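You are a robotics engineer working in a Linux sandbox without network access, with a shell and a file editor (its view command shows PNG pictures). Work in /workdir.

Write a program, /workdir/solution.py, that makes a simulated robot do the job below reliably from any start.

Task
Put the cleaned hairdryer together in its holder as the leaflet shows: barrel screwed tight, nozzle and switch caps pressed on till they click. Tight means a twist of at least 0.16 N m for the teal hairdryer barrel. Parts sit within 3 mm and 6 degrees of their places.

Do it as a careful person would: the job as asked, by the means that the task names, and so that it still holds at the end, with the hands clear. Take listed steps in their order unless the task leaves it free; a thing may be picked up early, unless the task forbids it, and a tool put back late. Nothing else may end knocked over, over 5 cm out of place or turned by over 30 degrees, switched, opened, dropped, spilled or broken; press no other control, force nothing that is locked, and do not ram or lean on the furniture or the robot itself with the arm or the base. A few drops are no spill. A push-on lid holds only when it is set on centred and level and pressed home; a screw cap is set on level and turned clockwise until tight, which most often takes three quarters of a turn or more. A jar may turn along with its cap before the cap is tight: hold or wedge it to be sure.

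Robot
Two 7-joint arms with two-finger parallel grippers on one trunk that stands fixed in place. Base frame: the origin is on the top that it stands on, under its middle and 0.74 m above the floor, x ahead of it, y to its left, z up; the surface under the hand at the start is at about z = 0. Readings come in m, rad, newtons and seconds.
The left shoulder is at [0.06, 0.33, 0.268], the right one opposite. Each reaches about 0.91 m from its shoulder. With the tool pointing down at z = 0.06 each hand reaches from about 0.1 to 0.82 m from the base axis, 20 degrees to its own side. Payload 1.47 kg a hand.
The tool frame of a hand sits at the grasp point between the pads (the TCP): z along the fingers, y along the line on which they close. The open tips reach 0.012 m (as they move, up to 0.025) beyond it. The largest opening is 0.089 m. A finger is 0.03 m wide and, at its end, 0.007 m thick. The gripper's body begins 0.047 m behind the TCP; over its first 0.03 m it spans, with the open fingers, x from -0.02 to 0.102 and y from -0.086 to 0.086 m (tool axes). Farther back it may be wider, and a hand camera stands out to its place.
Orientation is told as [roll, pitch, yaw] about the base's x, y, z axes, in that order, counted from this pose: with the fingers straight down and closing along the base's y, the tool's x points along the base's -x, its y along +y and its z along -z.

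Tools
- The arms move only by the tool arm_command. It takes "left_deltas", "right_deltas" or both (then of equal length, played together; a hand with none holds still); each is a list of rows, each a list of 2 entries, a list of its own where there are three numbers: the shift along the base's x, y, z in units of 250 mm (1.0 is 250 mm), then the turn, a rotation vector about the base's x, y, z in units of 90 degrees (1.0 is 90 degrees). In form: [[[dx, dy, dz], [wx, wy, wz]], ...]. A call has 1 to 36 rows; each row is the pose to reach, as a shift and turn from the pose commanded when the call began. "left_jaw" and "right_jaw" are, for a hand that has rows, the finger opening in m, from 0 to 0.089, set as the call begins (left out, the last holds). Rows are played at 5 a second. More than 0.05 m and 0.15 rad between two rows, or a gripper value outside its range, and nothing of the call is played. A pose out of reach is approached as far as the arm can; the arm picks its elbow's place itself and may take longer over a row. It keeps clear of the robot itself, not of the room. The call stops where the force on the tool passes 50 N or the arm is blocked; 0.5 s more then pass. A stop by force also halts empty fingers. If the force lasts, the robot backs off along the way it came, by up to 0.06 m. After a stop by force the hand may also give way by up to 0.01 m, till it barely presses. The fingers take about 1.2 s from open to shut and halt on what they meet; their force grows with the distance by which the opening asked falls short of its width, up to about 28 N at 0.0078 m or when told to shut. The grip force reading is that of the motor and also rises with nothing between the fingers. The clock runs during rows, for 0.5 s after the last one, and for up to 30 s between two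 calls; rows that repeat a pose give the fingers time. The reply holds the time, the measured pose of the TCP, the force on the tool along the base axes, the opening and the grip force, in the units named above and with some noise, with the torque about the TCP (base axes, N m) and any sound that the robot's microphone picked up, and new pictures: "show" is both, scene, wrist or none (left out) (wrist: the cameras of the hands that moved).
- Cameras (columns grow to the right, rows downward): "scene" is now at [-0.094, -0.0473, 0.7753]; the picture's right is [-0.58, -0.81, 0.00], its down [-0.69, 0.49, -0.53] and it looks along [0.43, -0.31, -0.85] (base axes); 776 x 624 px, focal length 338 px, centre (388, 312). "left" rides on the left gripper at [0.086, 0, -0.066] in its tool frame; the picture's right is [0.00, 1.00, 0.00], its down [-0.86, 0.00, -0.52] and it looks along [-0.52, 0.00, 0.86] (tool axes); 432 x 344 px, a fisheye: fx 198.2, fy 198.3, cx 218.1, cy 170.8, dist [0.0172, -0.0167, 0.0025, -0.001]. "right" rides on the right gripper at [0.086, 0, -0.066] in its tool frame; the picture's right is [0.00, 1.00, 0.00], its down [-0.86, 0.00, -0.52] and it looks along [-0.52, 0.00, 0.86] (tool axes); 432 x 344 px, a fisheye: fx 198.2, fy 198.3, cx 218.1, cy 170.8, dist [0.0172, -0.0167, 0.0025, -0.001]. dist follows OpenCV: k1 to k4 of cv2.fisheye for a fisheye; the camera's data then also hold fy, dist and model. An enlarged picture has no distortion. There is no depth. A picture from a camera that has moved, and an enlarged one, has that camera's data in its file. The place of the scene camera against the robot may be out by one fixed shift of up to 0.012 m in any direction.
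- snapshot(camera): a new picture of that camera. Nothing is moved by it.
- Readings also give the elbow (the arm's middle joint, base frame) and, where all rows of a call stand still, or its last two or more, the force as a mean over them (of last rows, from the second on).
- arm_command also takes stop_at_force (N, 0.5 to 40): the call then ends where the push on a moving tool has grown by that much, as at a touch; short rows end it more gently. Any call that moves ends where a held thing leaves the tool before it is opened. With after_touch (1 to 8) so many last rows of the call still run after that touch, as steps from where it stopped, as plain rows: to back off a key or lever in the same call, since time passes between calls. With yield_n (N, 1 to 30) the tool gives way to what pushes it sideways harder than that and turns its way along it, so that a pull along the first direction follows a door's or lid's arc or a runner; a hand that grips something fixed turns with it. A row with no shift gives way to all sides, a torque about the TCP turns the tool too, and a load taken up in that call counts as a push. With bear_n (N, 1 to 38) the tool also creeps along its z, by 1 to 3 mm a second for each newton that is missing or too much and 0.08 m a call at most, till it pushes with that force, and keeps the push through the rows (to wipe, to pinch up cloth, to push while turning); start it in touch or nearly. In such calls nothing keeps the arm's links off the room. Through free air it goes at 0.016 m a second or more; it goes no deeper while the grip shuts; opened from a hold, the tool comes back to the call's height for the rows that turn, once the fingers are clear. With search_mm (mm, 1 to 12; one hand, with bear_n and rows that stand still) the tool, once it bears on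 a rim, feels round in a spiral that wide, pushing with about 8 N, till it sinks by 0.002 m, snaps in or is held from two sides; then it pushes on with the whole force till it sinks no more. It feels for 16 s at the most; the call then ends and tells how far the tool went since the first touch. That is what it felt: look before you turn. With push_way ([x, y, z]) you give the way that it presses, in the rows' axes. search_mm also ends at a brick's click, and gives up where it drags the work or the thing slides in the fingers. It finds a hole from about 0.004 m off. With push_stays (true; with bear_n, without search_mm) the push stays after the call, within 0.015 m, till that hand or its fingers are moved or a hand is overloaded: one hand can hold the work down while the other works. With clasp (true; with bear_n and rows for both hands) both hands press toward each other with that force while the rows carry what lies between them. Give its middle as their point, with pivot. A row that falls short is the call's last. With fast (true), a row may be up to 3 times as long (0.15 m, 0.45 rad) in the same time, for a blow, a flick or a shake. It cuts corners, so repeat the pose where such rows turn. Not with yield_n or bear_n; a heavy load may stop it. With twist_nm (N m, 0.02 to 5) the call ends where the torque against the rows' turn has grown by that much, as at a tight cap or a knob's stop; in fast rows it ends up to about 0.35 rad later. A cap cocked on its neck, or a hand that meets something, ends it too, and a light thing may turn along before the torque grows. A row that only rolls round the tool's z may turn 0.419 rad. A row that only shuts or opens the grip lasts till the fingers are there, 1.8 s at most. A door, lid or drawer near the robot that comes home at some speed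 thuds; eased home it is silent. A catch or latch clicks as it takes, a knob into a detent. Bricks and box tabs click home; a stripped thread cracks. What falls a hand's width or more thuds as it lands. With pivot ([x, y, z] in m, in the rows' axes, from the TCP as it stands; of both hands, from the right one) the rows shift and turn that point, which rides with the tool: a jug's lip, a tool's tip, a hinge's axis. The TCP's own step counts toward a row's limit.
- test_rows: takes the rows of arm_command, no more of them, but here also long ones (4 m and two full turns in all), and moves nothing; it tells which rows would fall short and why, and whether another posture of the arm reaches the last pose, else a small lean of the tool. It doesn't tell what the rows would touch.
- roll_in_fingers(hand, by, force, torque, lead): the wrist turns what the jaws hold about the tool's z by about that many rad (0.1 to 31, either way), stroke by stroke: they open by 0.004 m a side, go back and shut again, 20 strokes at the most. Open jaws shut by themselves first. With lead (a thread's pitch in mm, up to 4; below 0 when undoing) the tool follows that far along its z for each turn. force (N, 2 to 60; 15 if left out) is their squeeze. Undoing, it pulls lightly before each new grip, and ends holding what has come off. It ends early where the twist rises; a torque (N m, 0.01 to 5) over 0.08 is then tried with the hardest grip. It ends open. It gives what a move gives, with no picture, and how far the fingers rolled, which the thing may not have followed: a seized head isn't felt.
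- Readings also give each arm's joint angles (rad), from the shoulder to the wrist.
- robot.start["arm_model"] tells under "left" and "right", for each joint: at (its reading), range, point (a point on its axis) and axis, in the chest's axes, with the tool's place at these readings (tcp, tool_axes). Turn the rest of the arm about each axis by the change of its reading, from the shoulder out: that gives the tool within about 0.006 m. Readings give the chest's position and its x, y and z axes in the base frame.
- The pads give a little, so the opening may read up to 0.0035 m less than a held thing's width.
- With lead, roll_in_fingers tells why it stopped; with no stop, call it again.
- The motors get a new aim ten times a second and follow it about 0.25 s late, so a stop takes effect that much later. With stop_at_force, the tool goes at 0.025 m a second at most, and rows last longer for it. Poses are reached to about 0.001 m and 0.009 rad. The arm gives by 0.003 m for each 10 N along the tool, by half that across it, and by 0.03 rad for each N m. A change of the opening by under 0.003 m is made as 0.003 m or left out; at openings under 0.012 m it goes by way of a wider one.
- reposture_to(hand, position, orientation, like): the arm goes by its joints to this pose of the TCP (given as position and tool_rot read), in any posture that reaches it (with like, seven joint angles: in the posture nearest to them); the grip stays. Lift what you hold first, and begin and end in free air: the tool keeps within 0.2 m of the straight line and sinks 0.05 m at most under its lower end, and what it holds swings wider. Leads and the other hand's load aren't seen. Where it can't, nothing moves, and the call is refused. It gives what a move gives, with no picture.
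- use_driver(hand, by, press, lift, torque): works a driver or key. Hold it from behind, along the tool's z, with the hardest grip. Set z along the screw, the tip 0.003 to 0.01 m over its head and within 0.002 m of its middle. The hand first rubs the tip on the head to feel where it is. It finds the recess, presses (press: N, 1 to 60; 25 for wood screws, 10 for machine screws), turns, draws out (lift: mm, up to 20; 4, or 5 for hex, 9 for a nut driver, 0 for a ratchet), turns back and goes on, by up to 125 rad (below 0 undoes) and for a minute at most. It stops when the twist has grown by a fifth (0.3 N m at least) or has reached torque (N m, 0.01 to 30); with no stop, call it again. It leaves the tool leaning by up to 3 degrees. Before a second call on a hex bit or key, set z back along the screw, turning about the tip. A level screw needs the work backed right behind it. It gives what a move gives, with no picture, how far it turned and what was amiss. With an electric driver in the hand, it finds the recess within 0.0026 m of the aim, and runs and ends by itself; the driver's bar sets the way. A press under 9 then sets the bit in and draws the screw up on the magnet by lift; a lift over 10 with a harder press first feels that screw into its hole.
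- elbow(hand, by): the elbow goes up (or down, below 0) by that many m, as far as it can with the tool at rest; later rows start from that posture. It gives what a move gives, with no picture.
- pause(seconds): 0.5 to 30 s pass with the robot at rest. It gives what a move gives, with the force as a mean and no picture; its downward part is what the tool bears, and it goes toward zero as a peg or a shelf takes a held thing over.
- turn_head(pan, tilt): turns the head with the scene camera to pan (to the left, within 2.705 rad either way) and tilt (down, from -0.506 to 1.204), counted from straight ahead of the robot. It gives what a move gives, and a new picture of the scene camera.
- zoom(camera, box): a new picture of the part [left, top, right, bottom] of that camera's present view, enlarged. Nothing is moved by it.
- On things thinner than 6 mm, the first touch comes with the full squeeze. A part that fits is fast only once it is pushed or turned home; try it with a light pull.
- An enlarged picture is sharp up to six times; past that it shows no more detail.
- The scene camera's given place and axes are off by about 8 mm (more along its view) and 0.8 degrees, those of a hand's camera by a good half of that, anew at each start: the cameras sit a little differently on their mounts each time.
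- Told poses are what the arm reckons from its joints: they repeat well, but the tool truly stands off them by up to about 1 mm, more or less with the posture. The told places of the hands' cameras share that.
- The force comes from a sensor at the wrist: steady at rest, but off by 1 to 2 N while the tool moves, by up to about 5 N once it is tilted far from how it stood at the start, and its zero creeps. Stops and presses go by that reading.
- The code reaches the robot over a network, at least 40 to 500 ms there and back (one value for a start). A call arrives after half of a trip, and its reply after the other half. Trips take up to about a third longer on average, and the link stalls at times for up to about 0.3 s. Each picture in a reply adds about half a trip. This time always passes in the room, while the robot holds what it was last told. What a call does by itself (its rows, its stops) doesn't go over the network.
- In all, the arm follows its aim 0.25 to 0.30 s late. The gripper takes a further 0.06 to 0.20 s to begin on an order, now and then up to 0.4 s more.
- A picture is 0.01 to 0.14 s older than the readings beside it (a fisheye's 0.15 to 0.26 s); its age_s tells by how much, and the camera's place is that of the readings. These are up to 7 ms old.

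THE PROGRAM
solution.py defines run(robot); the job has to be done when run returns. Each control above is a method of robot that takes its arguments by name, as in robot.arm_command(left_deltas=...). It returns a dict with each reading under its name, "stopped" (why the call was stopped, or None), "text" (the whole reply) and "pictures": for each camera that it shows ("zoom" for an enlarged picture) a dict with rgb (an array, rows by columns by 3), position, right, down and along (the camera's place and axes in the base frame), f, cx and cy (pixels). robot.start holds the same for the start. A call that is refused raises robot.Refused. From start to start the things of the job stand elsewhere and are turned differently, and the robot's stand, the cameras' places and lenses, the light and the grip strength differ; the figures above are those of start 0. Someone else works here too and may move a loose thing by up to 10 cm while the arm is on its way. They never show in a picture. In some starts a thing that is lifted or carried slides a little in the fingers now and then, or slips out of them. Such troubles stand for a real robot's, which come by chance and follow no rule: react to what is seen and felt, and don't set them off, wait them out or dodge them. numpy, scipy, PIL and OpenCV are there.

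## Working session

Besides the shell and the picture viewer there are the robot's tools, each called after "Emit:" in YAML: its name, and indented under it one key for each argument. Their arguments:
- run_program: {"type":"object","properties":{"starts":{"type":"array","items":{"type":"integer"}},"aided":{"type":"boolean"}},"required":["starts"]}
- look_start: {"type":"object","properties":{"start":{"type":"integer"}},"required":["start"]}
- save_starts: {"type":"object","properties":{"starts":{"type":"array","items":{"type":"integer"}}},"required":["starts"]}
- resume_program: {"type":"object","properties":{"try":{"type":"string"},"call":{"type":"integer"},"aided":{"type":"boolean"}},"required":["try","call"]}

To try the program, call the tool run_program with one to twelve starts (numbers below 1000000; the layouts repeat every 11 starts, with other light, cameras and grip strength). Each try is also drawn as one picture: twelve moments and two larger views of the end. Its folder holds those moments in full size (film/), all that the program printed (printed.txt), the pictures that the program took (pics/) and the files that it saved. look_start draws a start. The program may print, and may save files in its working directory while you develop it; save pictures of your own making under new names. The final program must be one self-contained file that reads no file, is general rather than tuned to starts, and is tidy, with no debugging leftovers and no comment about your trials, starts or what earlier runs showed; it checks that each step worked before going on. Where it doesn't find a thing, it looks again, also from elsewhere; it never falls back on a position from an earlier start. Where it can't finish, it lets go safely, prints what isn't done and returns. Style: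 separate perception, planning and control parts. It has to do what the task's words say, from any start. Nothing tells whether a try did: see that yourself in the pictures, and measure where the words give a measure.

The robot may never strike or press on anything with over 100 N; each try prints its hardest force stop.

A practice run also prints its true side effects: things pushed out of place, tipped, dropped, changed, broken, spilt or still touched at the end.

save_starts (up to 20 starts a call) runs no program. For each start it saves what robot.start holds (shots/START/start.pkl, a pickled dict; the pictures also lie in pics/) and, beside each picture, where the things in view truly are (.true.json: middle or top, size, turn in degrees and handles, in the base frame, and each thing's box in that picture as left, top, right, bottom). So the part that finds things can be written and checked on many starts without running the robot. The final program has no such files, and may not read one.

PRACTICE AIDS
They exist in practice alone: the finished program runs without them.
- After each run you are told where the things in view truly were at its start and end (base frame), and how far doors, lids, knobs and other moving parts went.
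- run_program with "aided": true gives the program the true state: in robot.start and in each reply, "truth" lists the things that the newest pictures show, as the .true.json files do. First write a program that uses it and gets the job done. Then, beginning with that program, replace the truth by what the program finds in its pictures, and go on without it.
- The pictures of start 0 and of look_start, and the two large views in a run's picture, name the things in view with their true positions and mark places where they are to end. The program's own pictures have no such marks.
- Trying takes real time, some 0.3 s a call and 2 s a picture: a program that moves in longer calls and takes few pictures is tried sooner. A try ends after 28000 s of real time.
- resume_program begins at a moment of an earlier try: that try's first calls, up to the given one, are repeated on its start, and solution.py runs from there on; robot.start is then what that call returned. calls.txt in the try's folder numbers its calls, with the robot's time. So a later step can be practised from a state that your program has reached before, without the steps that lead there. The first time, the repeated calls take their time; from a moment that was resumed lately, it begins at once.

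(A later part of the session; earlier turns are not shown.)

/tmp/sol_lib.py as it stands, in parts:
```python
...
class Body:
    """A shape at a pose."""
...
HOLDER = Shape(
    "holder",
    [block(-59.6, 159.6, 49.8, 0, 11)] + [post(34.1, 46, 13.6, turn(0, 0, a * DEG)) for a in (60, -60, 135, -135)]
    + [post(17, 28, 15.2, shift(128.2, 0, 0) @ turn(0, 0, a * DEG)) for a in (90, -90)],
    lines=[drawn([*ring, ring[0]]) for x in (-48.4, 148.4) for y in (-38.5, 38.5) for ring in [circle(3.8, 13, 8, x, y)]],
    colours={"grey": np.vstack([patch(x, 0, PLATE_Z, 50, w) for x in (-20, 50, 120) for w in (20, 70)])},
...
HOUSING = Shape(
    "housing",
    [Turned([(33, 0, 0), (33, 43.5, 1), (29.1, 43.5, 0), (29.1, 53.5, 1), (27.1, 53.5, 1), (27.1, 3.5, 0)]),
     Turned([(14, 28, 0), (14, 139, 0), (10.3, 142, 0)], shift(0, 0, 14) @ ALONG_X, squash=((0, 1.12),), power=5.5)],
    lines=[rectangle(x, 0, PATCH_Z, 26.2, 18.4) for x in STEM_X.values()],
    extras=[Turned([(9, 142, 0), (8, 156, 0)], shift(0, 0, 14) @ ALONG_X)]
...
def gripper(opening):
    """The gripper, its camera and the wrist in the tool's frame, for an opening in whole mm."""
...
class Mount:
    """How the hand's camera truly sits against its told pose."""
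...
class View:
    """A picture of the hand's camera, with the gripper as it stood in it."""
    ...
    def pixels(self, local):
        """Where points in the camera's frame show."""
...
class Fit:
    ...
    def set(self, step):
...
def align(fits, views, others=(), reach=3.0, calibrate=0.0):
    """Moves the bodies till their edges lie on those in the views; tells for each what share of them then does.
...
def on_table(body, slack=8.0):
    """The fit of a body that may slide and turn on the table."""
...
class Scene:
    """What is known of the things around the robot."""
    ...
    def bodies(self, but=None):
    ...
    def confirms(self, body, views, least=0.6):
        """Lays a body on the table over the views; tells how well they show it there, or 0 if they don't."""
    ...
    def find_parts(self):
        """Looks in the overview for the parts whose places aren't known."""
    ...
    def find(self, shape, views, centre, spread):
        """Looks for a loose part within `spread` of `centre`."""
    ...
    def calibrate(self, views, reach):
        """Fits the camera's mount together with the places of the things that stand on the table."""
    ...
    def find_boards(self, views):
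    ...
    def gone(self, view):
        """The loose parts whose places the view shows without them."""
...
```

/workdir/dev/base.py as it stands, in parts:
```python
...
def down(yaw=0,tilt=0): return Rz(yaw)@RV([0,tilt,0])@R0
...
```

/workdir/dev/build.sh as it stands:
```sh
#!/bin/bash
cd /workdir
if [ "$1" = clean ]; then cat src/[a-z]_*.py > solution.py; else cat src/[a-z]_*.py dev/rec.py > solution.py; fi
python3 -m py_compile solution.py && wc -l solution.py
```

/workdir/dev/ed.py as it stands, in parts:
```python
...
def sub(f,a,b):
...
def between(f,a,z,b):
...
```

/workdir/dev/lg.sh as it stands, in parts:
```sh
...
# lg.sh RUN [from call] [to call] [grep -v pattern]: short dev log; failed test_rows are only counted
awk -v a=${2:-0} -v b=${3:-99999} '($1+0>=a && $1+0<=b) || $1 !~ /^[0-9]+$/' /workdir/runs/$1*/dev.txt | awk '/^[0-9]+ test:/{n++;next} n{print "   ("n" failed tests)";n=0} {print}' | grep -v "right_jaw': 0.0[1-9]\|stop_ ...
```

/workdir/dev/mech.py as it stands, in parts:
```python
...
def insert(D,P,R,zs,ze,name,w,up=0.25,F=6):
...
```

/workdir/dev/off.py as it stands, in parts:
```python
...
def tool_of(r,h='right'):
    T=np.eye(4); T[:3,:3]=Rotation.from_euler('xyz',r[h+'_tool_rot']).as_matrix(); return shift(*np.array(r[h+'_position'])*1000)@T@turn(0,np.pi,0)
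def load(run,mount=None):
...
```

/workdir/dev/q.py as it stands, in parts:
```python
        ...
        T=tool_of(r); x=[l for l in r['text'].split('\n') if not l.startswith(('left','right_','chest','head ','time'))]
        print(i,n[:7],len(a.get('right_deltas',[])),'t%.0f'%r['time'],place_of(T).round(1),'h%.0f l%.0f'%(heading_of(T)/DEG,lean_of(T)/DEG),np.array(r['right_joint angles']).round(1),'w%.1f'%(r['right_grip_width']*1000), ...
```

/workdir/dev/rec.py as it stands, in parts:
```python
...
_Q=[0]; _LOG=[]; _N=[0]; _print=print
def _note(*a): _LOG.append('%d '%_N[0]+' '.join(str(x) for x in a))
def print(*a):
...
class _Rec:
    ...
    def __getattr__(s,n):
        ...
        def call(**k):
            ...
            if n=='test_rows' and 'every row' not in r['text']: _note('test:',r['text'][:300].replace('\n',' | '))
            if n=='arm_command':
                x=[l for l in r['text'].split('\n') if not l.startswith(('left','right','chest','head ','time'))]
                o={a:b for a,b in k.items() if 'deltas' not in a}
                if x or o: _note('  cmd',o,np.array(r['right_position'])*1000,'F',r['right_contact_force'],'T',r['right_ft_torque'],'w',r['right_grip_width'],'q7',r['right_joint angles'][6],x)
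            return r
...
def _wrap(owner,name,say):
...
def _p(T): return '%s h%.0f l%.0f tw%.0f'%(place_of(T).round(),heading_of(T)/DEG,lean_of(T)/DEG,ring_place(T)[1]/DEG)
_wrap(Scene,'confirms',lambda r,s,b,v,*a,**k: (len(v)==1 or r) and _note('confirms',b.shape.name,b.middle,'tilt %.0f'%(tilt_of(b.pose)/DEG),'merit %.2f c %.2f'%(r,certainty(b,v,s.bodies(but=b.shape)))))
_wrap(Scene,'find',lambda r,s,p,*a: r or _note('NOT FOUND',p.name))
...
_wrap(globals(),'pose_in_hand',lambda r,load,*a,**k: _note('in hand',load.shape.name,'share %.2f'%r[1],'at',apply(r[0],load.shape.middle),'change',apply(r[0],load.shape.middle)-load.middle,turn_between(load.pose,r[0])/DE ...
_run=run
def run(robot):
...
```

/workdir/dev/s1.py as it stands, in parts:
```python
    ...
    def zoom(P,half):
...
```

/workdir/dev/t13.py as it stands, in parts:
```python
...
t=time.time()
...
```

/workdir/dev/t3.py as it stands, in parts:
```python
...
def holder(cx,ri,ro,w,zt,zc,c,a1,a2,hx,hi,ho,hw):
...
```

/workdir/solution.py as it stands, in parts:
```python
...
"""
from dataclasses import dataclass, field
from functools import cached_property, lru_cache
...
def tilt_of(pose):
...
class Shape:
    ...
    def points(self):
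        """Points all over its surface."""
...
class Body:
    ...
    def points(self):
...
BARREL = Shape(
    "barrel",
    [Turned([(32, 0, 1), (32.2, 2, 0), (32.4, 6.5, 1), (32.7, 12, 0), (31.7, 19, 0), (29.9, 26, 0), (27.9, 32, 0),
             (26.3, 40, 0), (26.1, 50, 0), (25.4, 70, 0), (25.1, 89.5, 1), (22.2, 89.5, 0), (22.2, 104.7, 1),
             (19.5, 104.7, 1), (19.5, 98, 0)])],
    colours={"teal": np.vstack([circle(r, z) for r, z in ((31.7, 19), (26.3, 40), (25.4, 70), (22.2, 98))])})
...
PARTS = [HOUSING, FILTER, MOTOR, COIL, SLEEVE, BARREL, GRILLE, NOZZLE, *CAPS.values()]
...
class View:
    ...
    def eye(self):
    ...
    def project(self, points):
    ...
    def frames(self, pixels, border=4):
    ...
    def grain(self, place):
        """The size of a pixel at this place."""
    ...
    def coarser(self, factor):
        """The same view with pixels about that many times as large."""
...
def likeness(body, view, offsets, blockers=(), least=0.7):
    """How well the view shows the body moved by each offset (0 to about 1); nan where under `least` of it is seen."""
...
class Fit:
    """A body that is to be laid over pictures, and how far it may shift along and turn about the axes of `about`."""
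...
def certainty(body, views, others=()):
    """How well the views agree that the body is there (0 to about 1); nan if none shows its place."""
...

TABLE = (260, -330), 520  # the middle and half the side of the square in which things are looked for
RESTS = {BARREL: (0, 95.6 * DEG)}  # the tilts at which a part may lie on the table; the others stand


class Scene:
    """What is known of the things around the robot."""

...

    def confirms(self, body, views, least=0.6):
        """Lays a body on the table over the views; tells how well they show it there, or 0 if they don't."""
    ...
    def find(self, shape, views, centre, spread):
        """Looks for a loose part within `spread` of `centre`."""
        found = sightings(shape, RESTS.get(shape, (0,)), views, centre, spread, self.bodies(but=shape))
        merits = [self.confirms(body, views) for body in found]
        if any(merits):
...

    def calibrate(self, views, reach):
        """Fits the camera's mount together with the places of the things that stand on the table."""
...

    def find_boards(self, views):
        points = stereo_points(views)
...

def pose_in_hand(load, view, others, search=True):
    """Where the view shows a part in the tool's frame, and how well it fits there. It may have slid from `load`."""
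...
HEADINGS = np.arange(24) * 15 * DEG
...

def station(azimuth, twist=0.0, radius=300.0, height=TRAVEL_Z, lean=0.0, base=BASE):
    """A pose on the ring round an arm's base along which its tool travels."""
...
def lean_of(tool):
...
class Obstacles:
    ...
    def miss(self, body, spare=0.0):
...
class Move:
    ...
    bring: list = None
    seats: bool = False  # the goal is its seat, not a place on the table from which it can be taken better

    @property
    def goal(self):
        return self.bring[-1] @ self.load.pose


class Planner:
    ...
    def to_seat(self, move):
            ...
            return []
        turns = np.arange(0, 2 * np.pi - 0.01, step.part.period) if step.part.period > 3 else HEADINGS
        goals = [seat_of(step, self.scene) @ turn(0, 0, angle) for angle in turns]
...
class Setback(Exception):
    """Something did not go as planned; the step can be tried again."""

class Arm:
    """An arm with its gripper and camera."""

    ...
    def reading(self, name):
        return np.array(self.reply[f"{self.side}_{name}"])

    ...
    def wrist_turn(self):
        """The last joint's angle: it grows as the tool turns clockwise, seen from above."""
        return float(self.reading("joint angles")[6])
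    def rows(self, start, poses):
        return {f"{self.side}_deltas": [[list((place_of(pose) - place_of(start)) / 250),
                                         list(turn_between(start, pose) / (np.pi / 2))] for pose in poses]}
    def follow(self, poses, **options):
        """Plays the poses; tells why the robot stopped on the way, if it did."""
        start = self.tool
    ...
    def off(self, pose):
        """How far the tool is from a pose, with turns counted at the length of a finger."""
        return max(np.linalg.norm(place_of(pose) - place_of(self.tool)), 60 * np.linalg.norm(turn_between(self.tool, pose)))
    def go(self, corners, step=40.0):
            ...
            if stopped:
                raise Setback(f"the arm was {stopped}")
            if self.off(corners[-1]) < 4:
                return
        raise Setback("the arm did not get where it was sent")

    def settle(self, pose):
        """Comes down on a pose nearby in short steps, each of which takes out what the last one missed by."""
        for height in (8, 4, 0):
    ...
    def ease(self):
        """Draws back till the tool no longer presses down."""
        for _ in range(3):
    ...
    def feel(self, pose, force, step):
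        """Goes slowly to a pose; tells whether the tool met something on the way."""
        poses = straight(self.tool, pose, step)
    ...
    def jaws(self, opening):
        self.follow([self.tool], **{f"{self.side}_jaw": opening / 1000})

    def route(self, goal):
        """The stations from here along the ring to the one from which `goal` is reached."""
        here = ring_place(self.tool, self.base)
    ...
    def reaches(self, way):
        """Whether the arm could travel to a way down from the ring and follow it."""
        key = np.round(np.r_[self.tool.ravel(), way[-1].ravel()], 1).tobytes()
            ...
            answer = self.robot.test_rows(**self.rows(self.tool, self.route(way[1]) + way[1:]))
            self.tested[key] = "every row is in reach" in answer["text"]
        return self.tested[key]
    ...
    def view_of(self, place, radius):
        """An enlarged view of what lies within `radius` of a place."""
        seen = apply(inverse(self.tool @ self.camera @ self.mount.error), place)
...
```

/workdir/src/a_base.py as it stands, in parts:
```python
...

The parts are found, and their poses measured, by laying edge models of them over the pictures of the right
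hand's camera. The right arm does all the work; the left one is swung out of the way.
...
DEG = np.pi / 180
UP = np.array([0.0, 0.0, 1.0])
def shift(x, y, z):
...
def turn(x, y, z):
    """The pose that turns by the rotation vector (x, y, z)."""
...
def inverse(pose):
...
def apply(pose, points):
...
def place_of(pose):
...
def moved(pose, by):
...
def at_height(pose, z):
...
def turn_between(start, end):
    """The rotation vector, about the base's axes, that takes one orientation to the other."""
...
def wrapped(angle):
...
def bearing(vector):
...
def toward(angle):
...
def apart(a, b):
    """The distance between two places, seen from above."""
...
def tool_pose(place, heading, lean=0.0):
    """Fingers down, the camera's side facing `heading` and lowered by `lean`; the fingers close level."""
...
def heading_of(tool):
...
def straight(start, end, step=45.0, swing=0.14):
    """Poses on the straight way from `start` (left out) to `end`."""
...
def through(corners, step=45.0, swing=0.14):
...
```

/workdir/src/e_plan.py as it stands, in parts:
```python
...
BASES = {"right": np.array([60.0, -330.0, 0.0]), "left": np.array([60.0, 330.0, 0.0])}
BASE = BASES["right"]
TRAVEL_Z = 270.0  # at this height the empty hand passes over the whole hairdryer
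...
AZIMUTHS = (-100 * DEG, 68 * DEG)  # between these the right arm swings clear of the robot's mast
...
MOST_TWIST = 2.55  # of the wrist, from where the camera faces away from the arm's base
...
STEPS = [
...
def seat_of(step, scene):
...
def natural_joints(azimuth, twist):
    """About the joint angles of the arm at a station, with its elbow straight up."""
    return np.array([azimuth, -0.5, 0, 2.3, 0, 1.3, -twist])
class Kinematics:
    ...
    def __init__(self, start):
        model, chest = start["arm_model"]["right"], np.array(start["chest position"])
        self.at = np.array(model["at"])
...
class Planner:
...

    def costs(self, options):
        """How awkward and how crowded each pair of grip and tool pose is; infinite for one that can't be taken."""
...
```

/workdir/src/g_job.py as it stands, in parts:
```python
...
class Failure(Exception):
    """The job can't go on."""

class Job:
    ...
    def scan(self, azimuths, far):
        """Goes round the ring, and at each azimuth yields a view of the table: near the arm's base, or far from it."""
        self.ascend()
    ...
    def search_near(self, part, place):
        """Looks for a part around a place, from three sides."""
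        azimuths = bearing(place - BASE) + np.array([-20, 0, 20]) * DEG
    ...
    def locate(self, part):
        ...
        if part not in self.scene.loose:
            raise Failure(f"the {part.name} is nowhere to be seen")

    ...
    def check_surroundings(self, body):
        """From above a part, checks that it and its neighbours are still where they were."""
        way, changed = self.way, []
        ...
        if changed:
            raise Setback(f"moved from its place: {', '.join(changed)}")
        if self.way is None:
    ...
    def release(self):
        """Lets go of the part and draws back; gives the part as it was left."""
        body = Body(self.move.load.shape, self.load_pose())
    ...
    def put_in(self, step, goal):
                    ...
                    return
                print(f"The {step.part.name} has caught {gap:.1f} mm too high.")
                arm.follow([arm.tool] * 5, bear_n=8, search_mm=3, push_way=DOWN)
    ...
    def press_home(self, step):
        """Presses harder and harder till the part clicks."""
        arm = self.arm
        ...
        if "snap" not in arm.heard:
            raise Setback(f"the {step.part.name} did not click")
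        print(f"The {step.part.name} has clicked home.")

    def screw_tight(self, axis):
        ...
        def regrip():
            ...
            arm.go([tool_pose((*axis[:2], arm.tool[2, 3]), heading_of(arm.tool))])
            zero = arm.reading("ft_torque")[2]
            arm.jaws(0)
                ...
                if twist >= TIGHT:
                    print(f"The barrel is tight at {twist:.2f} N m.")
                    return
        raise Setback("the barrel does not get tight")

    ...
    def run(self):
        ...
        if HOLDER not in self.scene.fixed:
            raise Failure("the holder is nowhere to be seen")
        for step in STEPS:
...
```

```bash
cd /workdir && cat > src/f_arm.py <<'E'
# ======================================================================================================================
# Control
# ======================================================================================================================

MOST_ROWS = 36
TIGHT = 0.27  # N m: safely over the 0.16 that the task asks for
DOWN = [0, 0, -1]
ALL_ROUND = np.array([-2.4, -0.8, 0.8, 2.4])  # angles of the wrist for views from all sides


class Setback(Exception):
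    """Something did not go as planned; the step can be tried again."""


class Failure(Exception):
    """The job can't go on."""


class Arm:
    """An arm with its gripper and camera."""

    def __init__(self, robot, side):
        self.robot, self.side, self.base, self.reply = robot, side, BASES[side], robot.start
        self.mount, self.tested, self.heard, self.holds = Mount(), {}, "", False
        self.lens = View(robot.start["pictures"][side], self.mount, None)
        self.camera = inverse(self.tool) @ self.lens.told

    def reading(self, name):
        return np.array(self.reply[f"{self.side}_{name}"])

    @property
    def tool(self):
        pose = shift(*self.reading("position") * 1000)
        pose[:3, :3] = Rotation.from_euler("xyz", self.reading("tool_rot")).as_matrix()
        return pose @ turn(0, np.pi, 0)

    @property
    def opening(self):
        return float(self.reading("grip_width")) * 1000

    @property
    def wrist_turn(self):
        """The last joint's angle: it grows as the tool turns clockwise, seen from above."""
        return float(self.reading("joint angles")[6])

    def off(self, pose):
        """How far the tool is from a pose, with turns counted at the length of a finger."""
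        tool = self.tool
        return max(np.linalg.norm(place_of(pose) - place_of(tool)), 60 * np.linalg.norm(turn_between(tool, pose)))

    def rows(self, start, poses):
        return {f"{self.side}_deltas": [[list((place_of(pose) - place_of(start)) / 250),
                                         list(turn_between(start, pose) / (np.pi / 2))] for pose in poses]}

    def follow(self, poses, **options):
        """Plays the poses; tells why the robot stopped on the way, if it did."""
        start = self.tool
        for first in range(0, len(poses), MOST_ROWS):
            part = poses[first:first + MOST_ROWS]
            self.reply, start = self.robot.arm_command(**self.rows(start, part), **options), part[-1]
            self.heard += "".join(line for line in self.reply["text"].splitlines() if "heard" in line)
            if self.holds and ("left the tool" in self.reply["text"] or self.opening < 4):
                raise Setback("the part has slipped out of the fingers")
            if self.reply["stopped"]:
                return self.reply["stopped"]
        return None

    def sweep(self, corners, step):
        """Goes through the corners in free air; tells whether it got to the last one."""
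        poses = through([self.tool, *corners], step)
        stopped = self.follow(poses + poses[-1:] * 2)
        if stopped:
            raise Setback(f"the arm was {stopped}")
        return self.off(corners[-1]) < 4

    def go(self, corners, step=40.0):
        if not (self.sweep(corners, step) or self.sweep(corners[-1:], step)):
            raise Setback("the arm did not get where it was sent")

    def settle(self, pose):
        """Comes down on a pose nearby in short steps, each of which takes out what the last one missed by."""
        for height in (8, 4, 0):
            self.go([moved(pose, UP * height)], 15)
        if self.off(pose) > 0.6:
            self.go([pose])

    def feel(self, pose, force, step):
        """Goes slowly to a pose; tells whether the tool met something on the way."""
        poses = straight(self.tool, pose, step)
        return self.follow(poses + poses[-1:], stop_at_force=force) is not None

    def ease(self):
        """Draws back till the tool no longer presses down."""
        for _ in range(3):
            push = self.reading("contact_force")[2]
            if push > 4:
                self.follow([moved(self.tool, UP * 0.25 * push)] * 2)

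    def jaws(self, opening):
        self.holds = False
        self.follow([self.tool], **{f"{self.side}_jaw": opening / 1000})
        self.holds = opening == 0 and self.opening > 4

    def turn_wrist(self, angle):
        """Turns the tool about its own axis till the last joint stands at this angle."""
        self.go([self.tool @ turn(0, 0, by) for by in np.linspace(0, angle - self.wrist_turn, 4)[1:]])

    def ascend(self):
        """Goes straight up to the ring, and there takes up the natural posture again if it has left it."""
        top, above = way_down(self.tool, self.tool)[:2]
        arrived = self.off(top) < 4 or self.sweep([above, top], 35)
        _, _, swivel, _, roll, wrist, twist = self.reading("joint angles")
        if not arrived or abs(swivel) > 2 or abs(roll) > 1.5 or wrist < 0 or abs(twist) > 2.9:
            azimuth, _, radius = ring_place(top)
            top = station(azimuth, 0, radius) @ turn(0, np.pi, 0)
            self.robot.reposture_to(hand=self.side, position=list(place_of(top) / 1000),
                                    orientation=list(Rotation.from_matrix(top[:3, :3]).as_euler("xyz")),
                                    like=list(natural_joints(azimuth, 0)))
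            self.reply = self.robot.pause(seconds=0.5)

    def route(self, goal):
        """The stations from here along the ring to the one from which `goal` is reached."""
        here = ring_place(self.tool, self.base)
        here[1] = wrapped(here[1] + self.wrist_turn) - self.wrist_turn
        return swing(here, ring_place(goal))

    def travel(self, goal):
        """Goes by way of the ring to a pose at about its height."""
        self.ascend()
        self.go(self.route(goal)[1:] + [goal])

    def reaches(self, way):
        """Whether the arm could travel to a way down from the ring and follow it."""
        key = np.round(np.r_[self.tool.ravel(), way[-1].ravel()], 1).tobytes()
        if key not in self.tested:
            answer = self.robot.test_rows(**self.rows(self.tool, self.route(way[1]) + way[1:]))
            self.tested[key] = "every row is in reach" in answer["text"]
        return self.tested[key]

    def view(self, picture):
        return View(picture, self.mount, Body(gripper(round(self.opening)), self.tool))

    def wide_view(self):
        return self.view(self.robot.snapshot(camera=self.side)["pictures"][self.side])

    def view_of(self, place, radius):
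        """An enlarged view of what lies within `radius` of a place."""
        seen = apply(inverse(self.tool @ self.camera @ self.mount.error), place)
        size = np.array(self.lens.rgb.shape[1::-1])
        half = np.clip(self.lens.focus[0] * np.arctan2(radius, np.linalg.norm(seen)), 36, 135)
        middle = np.clip(self.lens.pixels(seen), half, size - half)
        box = [float(edge) for edge in (*(middle - half), *(middle + half))]
        return self.view(self.robot.zoom(camera=self.side, box=box)["pictures"]["zoom"])

    def close_view(self, body):
        return self.view_of(body.middle, body.shape.radius + 15)


E
cat > src/g_scout.py <<'E'
class Scout:
    """Takes the arm's camera where it is needed, and keeps the scene up to date."""

    def __init__(self, arm, scene):
        self.arm, self.scene = arm, scene
        self.last_seen = {}  # the places of parts that have gone missing

    def scan(self, azimuths, far):
        """Goes round the ring, and at each azimuth yields a view of the table: near the arm's base, or far from it."""
        self.arm.ascend()
        for azimuth in np.clip(azimuths, *AZIMUTHS):
            pose = station(azimuth, radius=330, lean=-22 * DEG) if far else station(azimuth)
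            self.arm.go(self.arm.route(pose)[1:-1] + [pose])
            yield self.arm.view_of(BASE + toward(azimuth) * (450 if far else 255), 190)

    def look_around(self, body, height, angles):
        """Views of a body from straight above its foot, with the wrist at each of the angles."""
        arm, views = self.arm, []
        arm.go([at_height(arm.tool, height), tool_pose((*body.place[:2], height), heading_of(arm.tool))], 20)
        for angle in sorted(angles, reverse=bool(arm.wrist_turn > np.mean(angles))):
            arm.turn_wrist(angle)
            views.append(arm.close_view(body))
        return views

    def hover(self, place):
        self.arm.travel(tool_pose((*place[:2], TRAVEL_Z), bearing(place - BASE)))

    def survey(self, offset):
        """Looks over the whole table for all that isn't found yet. The holder serves to measure the camera's mount."""
        scene, wide = self.scene, []
        scene.overview = list(self.scan(np.linspace(*AZIMUTHS, 7) + offset, far=False))
        for view in self.scan(np.linspace(*AZIMUTHS[::-1], 8) + offset, far=True):
            scene.overview.append(view)
            wide.append(self.arm.wide_view())
        if HOLDER in scene.fixed:
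            scene.find_parts()
        elif scene.find_holder():
            self.hover(scene.fixed[HOLDER].place)
            close = self.look_around(scene.fixed[HOLDER], 140, ALL_ROUND)
            scene.calibrate(scene.overview + close, reach=8)
            scene.find_parts()
            scene.calibrate(scene.overview + close, reach=3)
            scene.find_boards(wide)

    def find_holder(self):
        for offset in (0, 10 * DEG, -7 * DEG):
            self.survey(offset)
            if HOLDER in self.scene.fixed:
                return
        raise Failure("the holder is nowhere to be seen")

    def search_near(self, part, place):
        """Looks for a part around a place, from three sides."""
        azimuths, radius = bearing(place - BASE) + np.array([-20, 0, 20]) * DEG, apart(place, BASE)
        views = list(self.scan(azimuths, far=False)) if radius < 450 else []
        views += self.scan(azimuths[::-1], far=True) if radius > 270 else []
        return self.scene.find(part, views, place, 180)

    def search_seat(self, step):
        """Looks whether a part has fallen onto its seat."""
        body = Body(step.part, moved(seat_of(step, self.scene), UP * step.touch))
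        self.hover(body.place)
        if self.scene.shows_afloat(body, self.look_around(body, self.scene.top(body) + 40, ALL_ROUND)):
            self.scene.loose[step.part] = body

    def locate(self, step):
        """Makes sure that the place of the step's part is known."""
        part, loose = step.part, self.scene.loose
        if part not in loose and part in self.last_seen:
            place = self.last_seen[part]
            if not self.search_near(part, place) and apart(place, place_of(seat_of(step, self.scene))) < 100:
                self.search_seat(step)
        for offset in (10 * DEG, -7 * DEG):
            if part not in loose:
                self.survey(offset)
        if part not in loose:
            raise Failure(f"the {part.name} is nowhere to be seen")

    def lose(self, part, place):
        self.scene.loose.pop(part, None)
        self.last_seen[part] = place * (1, 1, 0)

    def check_surroundings(self, body):
        """From above a part, checks that it and its neighbours are still where they were."""
        above, changed = self.arm.tool, []
        for old in self.scene.gone(self.arm.view_of(body.middle, 200)):
            self.lose(old.shape, old.middle)
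            if self.search_near(old.shape, old.middle) and apart(self.scene.loose[old.shape].middle, old.middle) < 5:
                self.scene.loose[old.shape] = old
            else:
                changed.append(old.shape.name)
        if changed:
            raise Setback(f"moved from its place: {', '.join(changed)}")
        if self.arm.off(above) > 4:
            self.arm.travel(above)

    def check_place(self, body):
        """Measures a loose part again from where the hand is, near or around it; gives the view of it."""
        view, expected = self.arm.close_view(body), body.middle
        if not self.scene.confirms(body, [view], least=0.4, partly=True):
            self.lose(body.shape, expected)
            raise Setback(f"the {body.shape.name} is not where it was")
        if apart(body.middle, expected) > 5:
            raise Setback(f"the {body.shape.name} has shifted")
        return view

    def inspect(self, step, body):
        """Measures a part that was put in from several sides, and checks that it sits in its place."""
        scene, part, left_at = self.scene, step.part, body.pose
        two_sides = np.clip(self.arm.wrist_turn, -1.6, 1.6) + np.array([-0.8, 0.8])
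        for angles in (ALL_ROUND if part is HOUSING else two_sides, ALL_ROUND * 0.9):
            body.pose = shift(*place_of(left_at)[:2], step.seat) @ turn(0, 0, bearing(left_at[:3, 0]))
            views = self.look_around(body, scene.top(body) + 40, angles)
            if part is HOUSING:
                scene.calibrate([body], views, reach=3, freedom=0.15)
            seen = Body(part, body.pose)
            shown = scene.shows_afloat(seen, views)
            if shown and is_seated(step, seen, scene):
                align([on_table(body, 2)], views, scene.bodies())
                scene.fixed[part] = body
                return
        if step.fastening:
            raise Failure(f"the {part.name} is fastened, but is not seen in its place")
        self.lose(part, body.place)
        if shown:
            scene.loose[part] = seen
        raise Setback(f"the {part.name} does not sit in its place")


E
cat > src/h_hand.py <<'E'
class Hand:
    """Picks parts up and puts them down or in, and checks by sight and feel that this worked."""

    def __init__(self, arm, scout):
        self.arm, self.scout, self.scene = arm, scout, scout.scene
        self.move = None  # the move whose part is in the hand
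        self.sight = None  # where the last picture showed that part in the tool's frame

    @property
    def load(self):
        return Body(self.move.load.shape, self.arm.tool @ self.move.load.pose)

    def pick(self, move):
        arm, scout, body = self.arm, self.scout, self.scene.loose[move.load.shape]
        arm.jaws(move.grip.opening)
        arm.travel(move.fetch[1])
        scout.check_surroundings(body)
        arm.go([move.fetch[2]], 25)
        views = [scout.check_place(body)]
        tool = body.pose @ inverse(move.load.pose)
        arm.go([backed(tool)])
        try:
            views += self.grasp(body, move.grip, tool)
        except Setback:
            arm.jaws(move.grip.opening)
            arm.go([backed(tool)], 12)
            raise
        self.move = move
        del self.scene.loose[body.shape]
        align([on_table(body, 2)], views, self.scene.bodies(), reach=2)
        held = inverse(arm.tool) @ body.pose
        move.load.pose = moved(held, (0, -apply(held, move.grip.point)[1], 0))
        self.sight = inverse(arm.tool) @ fit_in_hand(self.load, views[-1], self.scene.bodies())[1]

    def grasp(self, body, grip, tool):
        """Puts the fingers round a part and shuts them; gives views of it from before and after they shut."""
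        arm, name = self.arm, body.shape.name
        if arm.feel(backed(tool, 5), force=5, step=5) or arm.feel(tool, force=5, step=2.5):
            raise Setback(f"the fingers met something on their way to the {name}")
        before = self.scout.check_place(body)
        arm.jaws(0)
        if not -4 < arm.opening - grip.width < 2:
            self.scout.lose(body.shape, body.middle)
            raise Setback(f"the fingers closed to {arm.opening:.0f} mm, not on the {name}")
        return [before, arm.close_view(body)]

    def check_load(self):
        """Looks whether the part has slid in the fingers, and takes that into account; tells whether it is seen."""
        arm, load = self.arm, self.move.load
        expected = Body(load.shape, arm.tool @ self.sight)
        share, pose = find_in_hand(expected, arm.close_view(expected), self.scene.bodies())
        shifted = np.linalg.norm(apply(pose, load.shape.middle) - expected.middle)
        tipped = np.linalg.norm(turn_between(expected.pose, pose)) / DEG
        if share > 0.35 and (shifted > 1.5 or tipped > 2.5):
            print(f"The {load.shape.name} has slid by {shifted:.1f} mm and {tipped:.0f} degrees in the fingers.")
            sight = inverse(arm.tool) @ pose
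            load.pose, self.sight = sight @ inverse(self.sight) @ load.pose, sight
        return share > 0.35

    def keeps_hold(self):
        """Whether the part is still between the fingers; if not, notes where it was lost."""
        self.arm.jaws(0)
        if not self.arm.holds:
            self.scout.lose(self.load.shape, self.load.middle)
            self.move = None
        return self.arm.holds

    def carry(self):
        """Lifts the part and carries it to a little over its goal."""
        tool, way = self.arm.tool, self.move.carry
        self.arm.go(straight(tool, at_height(tool, way[0][2, 3]), 12) + way[1:], 25)

    def release(self):
        """Lets go of the part and draws back; gives the part as it was left."""
        body = self.load
        self.arm.jaws(self.move.grip.opening)
        self.move = None
        self.arm.go([moved(self.arm.tool, UP * 25)], 6)
        return body

    def set_down(self):
        goal, tool = self.move.goal, self.move.tool
        if not self.arm.feel(moved(tool, UP * 10), force=4, step=5):
            self.arm.feel(moved(tool, UP * -15), force=4, step=2)
        body = self.release()
        if abs(body.place[2] - goal[2, 3]) < 6:
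            self.scene.loose[body.shape] = Body(body.shape, moved(goal, (body.place - place_of(goal)) * (1, 1, 0)))
        else:
            self.scout.lose(body.shape, body.middle)

    def put_in(self, step):
        """Lowers the part till it rests on what is under it, or else lifts it again; tells whether it went in."""
        arm, near, tool = self.arm, self.arm.tool, self.move.tool
        arm.settle(moved(tool, UP * (step.entry - step.seat + 4)))
        arm.feel(moved(tool, UP * -4), force=6, step=2.5)
        gap, last_gap = self.load.place[2] - step.seat - step.touch, np.inf
        while 2.5 < gap < last_gap - 1.5:
            print(f"The {step.part.name} has caught {gap:.1f} mm too high.")
            arm.follow([arm.tool] * 5, bear_n=8, search_mm=3, push_way=DOWN)
            gap, last_gap = self.load.place[2] - step.seat - step.touch, gap
        if gap > 2.5:
            arm.go([at_height(arm.tool, near[2, 3])], 8)
        return gap <= 2.5

    def centre(self, axis):
        """Shifts the part within its play toward an upright axis."""
        height = self.load.place[2] + 0.5
        for _ in range(3):
            way = np.append(axis[:2], height) - self.load.place
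            if np.hypot(*way[:2]) < 0.7 or self.arm.feel(moved(self.arm.tool, way), force=3, step=0.6):
                break

    def press_home(self, step):
        """Presses harder and harder till the part clicks."""
        arm = self.arm
        for force in (10, 16, 22, 28, 33, 38):
            if "snap" not in arm.heard:
                arm.follow([arm.tool] * 6, bear_n=force, push_way=DOWN)
        if "snap" not in arm.heard:
            arm.feel(moved(arm.tool, UP * -30), force=40, step=1.0)
        arm.ease()
        if "snap" not in arm.heard:
            raise Setback(f"the {step.part.name} did not click")
        print(f"The {step.part.name} has clicked home.")

    def screw_tight(self, step):
        """Turns the barrel clockwise, stroke by stroke, and then little by little till it is tight."""
        arm, axis = self.arm, shift(*place_of(self.move.goal))

        def turned(angles):
            return [axis @ turn(0, 0, -angle) @ inverse(axis) @ arm.tool for angle in angles] or [arm.tool]

        for _ in range(8):
            stroke = np.arange(0.145, min(MOST_TWIST - arm.wrist_turn, 5.3), 0.145)
            snug = arm.follow(turned(stroke), bear_n=4, twist_nm=0.1)
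            barrel = at_height(axis, self.load.place[2])
            arm.jaws(self.move.grip.opening)
            arm.follow(turned(-np.arange(0.13, arm.wrist_turn + MOST_TWIST, 0.13)))
            arm.go([tool_pose((*axis[:2, 3], arm.tool[2, 3]), heading_of(arm.tool))])
            zero = arm.reading("ft_torque")[2]
            arm.jaws(0)
            self.move.load.pose = inverse(arm.tool) @ barrel
            for _ in range(25 if snug else 0):
                arm.follow(turned([0.04, 0.04]))
                twist = arm.reading("ft_torque")[2] - zero
                if twist >= TIGHT:
                    print(f"The barrel is tight at {twist:.2f} N m.")
                    return
        if self.load.place[2] < step.seat + step.touch - 2:
            self.release()
            raise Failure("the barrel does not get tight")
        raise Setback("the barrel's thread does not take")


E
cat > src/i_job.py <<'E'
# ======================================================================================================================
# The job
# ======================================================================================================================

TRIES = 12  # moves of one part, those that only bring it within better reach included


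class Job:
    """Goes through the leaflet's steps, each till its part is seen to be in place."""

    def __init__(self, robot):
        self.arm, self.idle_arm, self.scene = Arm(robot, "right"), Arm(robot, "left"), Scene()
        self.scout = Scout(self.arm, self.scene)
        self.hand, self.kinematics = Hand(self.arm, self.scout), Kinematics(robot.start)

    @property
    def steps_left(self):
        return [step for step in STEPS if step.part not in self.scene.fixed]

    def planner(self, step):
        return Planner(self.scene, step, self.kinematics, self.arm.reaches)

    def run(self):
        self.clear_idle_arm()
        self.scout.find_holder()
        for step in STEPS:
            self.do(step)

    def clear_idle_arm(self):
        arm = self.idle_arm
        azimuth, twist, _ = ring_place(arm.tool, arm.base)
        arm.go(swing((azimuth, twist, 280), (70 * DEG, twist, 280), height=max(320, arm.tool[2, 3]), base=arm.base))

    def do(self, step):
        failed = []
        for _ in range(TRIES):
            move = None
            try:
                self.free_hand(step)
                self.scout.locate(step)
                self.arm.ascend()
                planner = self.planner(step)
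                move = planner.next_move(failed)
                if move is None:
                    self.scout.lose(step.part, self.scene.loose[step.part].middle)
                    raise Setback(f"the {step.part.name} can't be taken hold of where it is")
                self.hand.pick(move)
                self.hand.carry()
                if move.seats:
                    self.fit(step, planner)
                    return
                self.check_load(planner)
                self.hand.set_down()
            except Setback as setback:
                print(f"Setback: {setback}.")
                failed += move.fetch[-1:] if move else []
        raise Failure(f"the {step.part.name} did not get into its place in {TRIES} moves")

    def check_load(self, planner):
        if not (self.hand.check_load() and planner.allows(self.hand.move)):
            raise Setback(f"the {planner.step.part.name} no longer sits well in the fingers")

    def fit(self, step, planner):
        """Puts in the part that the hand holds over its seat, fastens it, and looks at it."""
        hand, self.arm.heard = self.hand, ""
        for _ in range(3):
            self.check_load(planner)
            if hand.put_in(step):
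                break
        else:
            raise Setback(f"the {step.part.name} does not go in")
        if step.fastening == "snap":
            hand.press_home(step)
        elif step.fastening == "screw":
            hand.screw_tight(step)
        else:
            hand.centre(axis_of(step, self.scene))
        self.scout.inspect(step, hand.release())
        print(f"The {step.part.name} is in its place.")

    def free_hand(self, step):
        """Sets down what a setback has left in the hand."""
        hand = self.hand
        if hand.move and hand.keeps_hold():
            hand.check_load()
            if not self.planner(step).way_out(hand.move, self.arm.tool):
                raise Failure(f"there is no room to set the {step.part.name} down")
            hand.carry()
            hand.set_down()

    def withdraw(self):
        """Leaves the hand empty and clear of the work."""
        try:
            for step in self.steps_left[:1]:
                self.free_hand(step)
        except (Failure, Setback):
            if self.hand.move and self.hand.keeps_hold():
                self.arm.feel(at_height(self.arm.tool, 20), force=4, step=5)
                self.hand.release()
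        self.arm.travel(station(-90 * DEG))


def run(robot):
    job = Job(robot)
    for stage in (job.run, job.withdraw):
        try:
            stage()
        except (Failure, Setback, robot.Refused) as trouble:
            print(f"Stopped: {trouble}.")
    missing = ", ".join(step.part.name for step in job.steps_left)
    print(f"Not done: {missing}." if missing else "The hairdryer is put together.")
E
rm src/g_job.py; cat dev/ed.py
```

```text
import glob
def sub(f,a,b):
    f=glob.glob(f'/workdir/src/{f}_*.py')[0] if len(f)==1 else f
    s=open(f).read(); assert s.count(a)==1,(f,a[:70],s.count(a)); open(f,'w').write(s.replace(a,b))
def between(f,a,z,b):
    "replaces from the start of a up to (not including) z"
    f=glob.glob(f'/workdir/src/{f}_*.py')[0] if len(f)==1 else f
    s=open(f).read(); assert s.count(a)==1,(f,a[:70],s.count(a)); i=s.index(a); j=s.index(z,i+1) if z else len(s); open(f,'w').write(s[:i]+b+s[j:])
```

```bash
cd /workdir/dev && cat > /tmp/ed1.py <<'E'
from ed import *
between('d','TABLE =','class Scene','''TABLE = (260, -330), 520  # the middle and half the side of the square in which things are looked for
RESTS = {part: (0,) for part in PARTS} | {BARREL: (0, 95.6 * DEG)}  # the tilts at which a part may lie on the table


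''')
between('d','    def confirms','    def find_holder','''    def top(self, body):
        """The height of a body, or of the hairdryer as far as it is put together if that is higher."""
        return max(other.points[:, 2].max() for other in (body, *self.fixed.values()))

    def lay_over(self, fit, views):
        """Lays a body over the views; gives the share of its edges that fit, and how sure it is to be there."""
        body, others = fit.body, self.bodies(but=fit.body.shape)
        share = align([fit], views, others, reach=max(4.0, body.shape.radius / 8))[0]
        return share, certainty(body, views, others)

    def merit(self, body, views):
        """How well the views show a body that may be on the table; 0 if they don't."""
        share, sure = self.lay_over(on_table(body), views)
        return share + sure if share > 0.6 and sure > 0.3 else 0.0

    def still_shows(self, body, view):
        """Whether a close view, in which the fingers may hide much, shows a loose body at about its place."""
        share, sure = self.lay_over(on_table(body), [view])
        return share > 0.4 and not sure < 0.2

    def shows_afloat(self, body, views):
        """Whether the views show a body at about its pose, from which it may be shifted and tilted in any way."""
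        return self.lay_over(Fit(body, (3, 3, 5, 0.04, 0.04, 0.08 * bool(body.shape.period))), views)[0] > 0.45

''')
sub('d','RESTS.get(shape, (0,))','RESTS[shape]')
sub('d','self.confirms(body, views) for','self.merit(body, views) for')
between('d','    def calibrate','    def find_boards','''    def calibrate(self, bodies, views, reach, freedom=1.0):
        """Fits the camera's mount together with the places of the holder and of these bodies."""
        others = [body for body in self.loose.values() if body not in bodies]
        align([on_table(body, 3) for body in (self.fixed[HOLDER], *bodies)], views, others, reach, freedom)

''')
between('d','def pose_in_hand',None,'''def fit_in_hand(body, view, others, lean=0.0, aside=4.0):
    """Lays a held body over the view; gives the share of its edges that fit, and its pose.

    It may tip between the pads, slide along the fingers (or at the angle `lean` to them), and `aside` across that.
    """
    body, pads = Body(body.shape, body.pose), view.hand.pose @ shift(0, 0, 12) @ turn(0, lean, 0)
    return align([Fit(body, (aside, 0.3, 4, 0.003, 0.08, 0), pads)], [view], others, reach=2.5)[0], body.pose


def find_in_hand(body, view, others):
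    """The same for a body that may have slid far. One view hardly tells depth, so the plainest slide is preferred."""
    tool, shape, found = view.hand.pose, body.shape, []
    small = view.coarser(0.7 / view.grain(place_of(tool)))
    for lean, aside in {(0, 0), (round(lean_of(tool), 1), 0), (0, 4)}:
        pads = tool @ shift(0, 0, 12) @ turn(0, lean, 0)
        slides = np.array(list(product(np.arange(-2 * aside, 2 * aside + 1) * 1.5, [0], np.arange(-6, 22, 1.5))))
        slides, guesses = slides @ pads[:3, :3].T, []
        for pitch in np.arange(-4, 5) * min(0.1, 3 / shape.radius):
            tipped = Body(shape, pads @ turn(0, pitch, 0) @ inverse(pads) @ body.pose)
            scores = np.nan_to_num(likeness(tipped, small, slides, [tipped, view.hand], least=0.2))
            guesses.append((scores.max(), Body(shape, moved(tipped.pose, slides[scores.argmax()]))))
        for guess in [body] + [guess for _, guess in sorted(guesses, key=lambda pair: -pair[0])[:2]]:
            share, pose = fit_in_hand(guess, view, others, lean, aside + 0.3)
            found.append((share + 0.05 * (guess is body) + 0.08 * (aside == 0), share, pose))
    return max(found, key=lambda entry: entry[0])[1:]


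''')
sub('g','scene.calibrate(scene.overview + close, reach=8)','scene.calibrate([], scene.overview + close, reach=8)')
sub('g','scene.calibrate(scene.overview + close, reach=3)','scene.calibrate(scene.loose.values(), scene.overview + close, reach=3)')
sub('g','self.scene.confirms(body, [view], least=0.4, partly=True)','self.scene.still_shows(body, view)')
sub('e','def station(azimuth,','''def axis_of(step, scene):
    """Where the part is to be centred in the end: what goes into the cup has play there, and follows the holder."""
    return place_of(seat_of(step if step.onto is BARREL or step.along else replace(step, onto=HOLDER), scene))


def is_seated(step, body, scene):
    """Whether a body is within the task's bounds of its place. A click or a thread has told that better than a view."""
    off, period = body.place - axis_of(step, scene), step.part.period
    twist = bearing(body.pose[:3, 0]) - bearing(seat_of(step, scene)[:3, 0])
    twist = abs((twist + period / 2) % period - period / 2) if period > 3 else 0
    errors = np.hypot(*off[:2]) / 3, abs(off[2]) / 3.5, max(tilt_of(body.pose), twist) / (6 * DEG)
    return max(errors) < (1.5 if step.fastening else 1)


def station(azimuth,''')
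sub('a','dataclass, field','dataclass, field, replace')
sub('e','''can be taken better

''','''can be taken better

    @property
    def tool(self):
        return self.goal @ inverse(self.load.pose)

''')
sub('e','    def costs(self, options):','''    def allows(self, move):
        """Whether the hand still has room at the move's goal, as the part now sits in it."""
        hand = Body(gripper(move.grip.opening), move.tool)
        return self.obstacles.miss(hand, -1.5) and hand.points[:, 2].min() > -2

    def costs(self, options):''')
sub('e','if step.part.period > 3 else HEADINGS','if step.part.period else HEADINGS')
E
python3 /tmp/ed1.py 2>&1 || (cp /tmp/ed1.py ./_e.py && python3 _e.py; rm _e.py)
cat > /tmp/ed2.py <<'E'
import sys; sys.path.insert(0,'/workdir/dev')
from ed import *
between('/workdir/dev/rec.py',"_wrap(Scene,'confirms'","_run=run",'''_wrap(Scene,'lay_over',lambda r,s,f,v: (len(v)<5 or r[0]>0.55) and _note('laid',f.body.shape.name,len(v),f.body.middle,'tilt %.0f'%(tilt_of(f.body.pose)/DEG),'share %.2f c %.2f'%r))
_wrap(Scene,'find',lambda r,s,p,*a: r or _note('NOT FOUND',p.name))
_wrap(Scene,'gone',lambda r,s,v,*a: _note('overview',[(b.shape.name,round(certainty(b,[v],s.bodies(but=b.shape)),2)) for b in s.loose.values() if v.frames(v.project(b.middle),20)]))
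_wrap(Scene,'calibrate',lambda r,s,b,v,**k: _note('mount',place_of(v[0].mount.error),turn_between(np.eye(4),v[0].mount.error)*1000))
_wrap(globals(),'is_seated',lambda r,st,b,sc: _note('seated',st.part.name,r,b.place-axis_of(st,sc),'tilt %.1f'%(tilt_of(b.pose)/DEG)))
_wrap(Planner,'next_move',lambda m,s,*a: _note('PLAN',s.step.part.name,m and (_p(m.fetch[-1]),'->',_p(m.tool),m.seats),np.array(_Q[0])))
_wrap(globals(),'find_in_hand',lambda r,b,v,*a,**k: _note('in hand',b.shape.name,'share %.2f'%r[0],'change',(apply(r[1],b.shape.middle)-b.middle)@v.hand.pose[:3,:3],turn_between(b.pose,r[1])@v.hand.pose[:3,:3]/DEG))
''')
sub('/workdir/dev/rec.py',"            if n=='arm_command':","            if n=='reposture_to': _note('REPOSTURE',k,r['right_joint angles'],r['stopped'])\n            if n=='arm_command':")
E
python3 /tmp/ed2.py; cd ..; dev/build.sh; sed -i "s/\^4\[0-9\] confirms/^4[0-9] laid/" dev/lg.sh; python3 -m pyflakes solution.py 2>&1 | head
```

```text
Traceback (most recent call last):
  File "/tmp/ed1.py", line 1, in <module>
    from ed import *
ModuleNotFoundError: No module named 'ed'
1844 solution.py
python3.13: No module named pyflakes
```

```bash
cd /workdir/dev && cat t13.py | head -60; ls ../shots/0 ../shots/0/pics; python3 - <<'E'
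import json,glob
for i in range(11):
    names=set()
    for f in glob.glob(f'/workdir/shots/{i}/pics/*.true.json'):
        d=json.load(open(f)); d=d if isinstance(d,list) else d.get('things',d)
        names|={t['name'] for t in d}
    print(i,len(names))
E
```

```text
from off import *
class Kinematics:
    """The right arm in its natural posture, with the elbow straight over the line from shoulder to wrist."""

    def __init__(self, start):
        model, chest = start["arm_model"]["right"], np.array(start["chest position"])
        self.at, self.limits = np.array(model["at"]), np.array(model["range"]).T
        self.points, self.axes = (model["point"] + chest) * 1000, unit(np.array(model["axis"]))
        self.tool = shift(*(model["tcp"] + chest) * 1000)
        self.tool[:3, :3] = Rotation.from_matrix(np.transpose(model["tool_axes"])).as_matrix()

    def forward(self, joints):
        """For rows of joint angles, the tool's poses, and how each joint shifts and turns the tool."""
        poses, points, axes = np.tile(np.eye(4), (len(joints), 1, 1)), [], []
        for point, axis, angles in zip(self.points, self.axes, (joints - self.at).T):
            points.append(poses[:, :3] @ np.append(point, 1))
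            axes.append(poses[:, :3, :3] @ axis)
            turns = np.tile(np.eye(4), (len(joints), 1, 1))
            turns[:, :3, :3] = Rotation.from_rotvec(np.outer(angles, axis)).as_matrix()
            poses = poses @ shift(*point) @ turns @ shift(*-point)
        tools = poses @ self.tool
        return tools, np.moveaxis(np.dstack([np.cross(axes, tools[:, :3, 3] - points) / WRIST, axes]), 0, 2)

    def joints(self, tools):
        """The joint angles for each of the tool's poses; nan for one that is out of reach."""
        tools = np.array(tools)
        joints = np.array([(azimuth, -0.3, 0, 2.2, 0, 1.3, -twist) for azimuth, twist, _ in map(ring_place, tools)])
        for _ in range(25):
            reached, effects = self.forward(joints)
            effects[:, :, 2] = 0
            turns = Rotation.from_matrix(tools[:, :3, :3] @ reached[:, :3, :3].transpose(0, 2, 1)).as_rotvec()
            miss = np.c_[(tools - reached)[:, :3, 3] / WRIST, turns]
            step = effects.transpose(0, 2, 1) @ np.linalg.solve(effects @ effects.transpose(0, 2, 1) + 1e-3 * np.eye(6), miss[..., None])
            joints += step[..., 0] / np.maximum(np.abs(step).max(1) / 0.3, 1)
        return np.where(np.abs(miss).max(1, keepdims=True) < 0.005, joints, np.nan)
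K=Kinematics(pickle.load(open('/workdir/shots/1/start.pkl','rb')))
t=time.time()
for z in (30,150,270):
  for lean,tw in ((0,0),(25,0),(-25,0),(-45,0),(45,90),(60,0),(60,90),(-60,90)):
    J=K.joints([tool_pose(BASE+(r,0,z),tw*DEG,lean*DEG) for r in (100,160,210,260,330,450,600)])
    print(z,lean,tw,' | '.join('%4.1f %3.1f %4.1f %4.1f'%tuple(q[[1,3,4,5]]) if np.isfinite(q[0]) else ' '*18 for q in J))
print(time.time()-t)
../shots/0:
pics
start.pkl

../shots/0/pics:
000_left.json
000_left.png
000_left.true.json
000_right.json
000_right.png
000_right.true.json
000_scene.json
000_scene.png
000_scene.true.json
0 16
1 15
2 16
3 16
4 16
5 16
6 16
7 16
8 16
9 16
10 16
```

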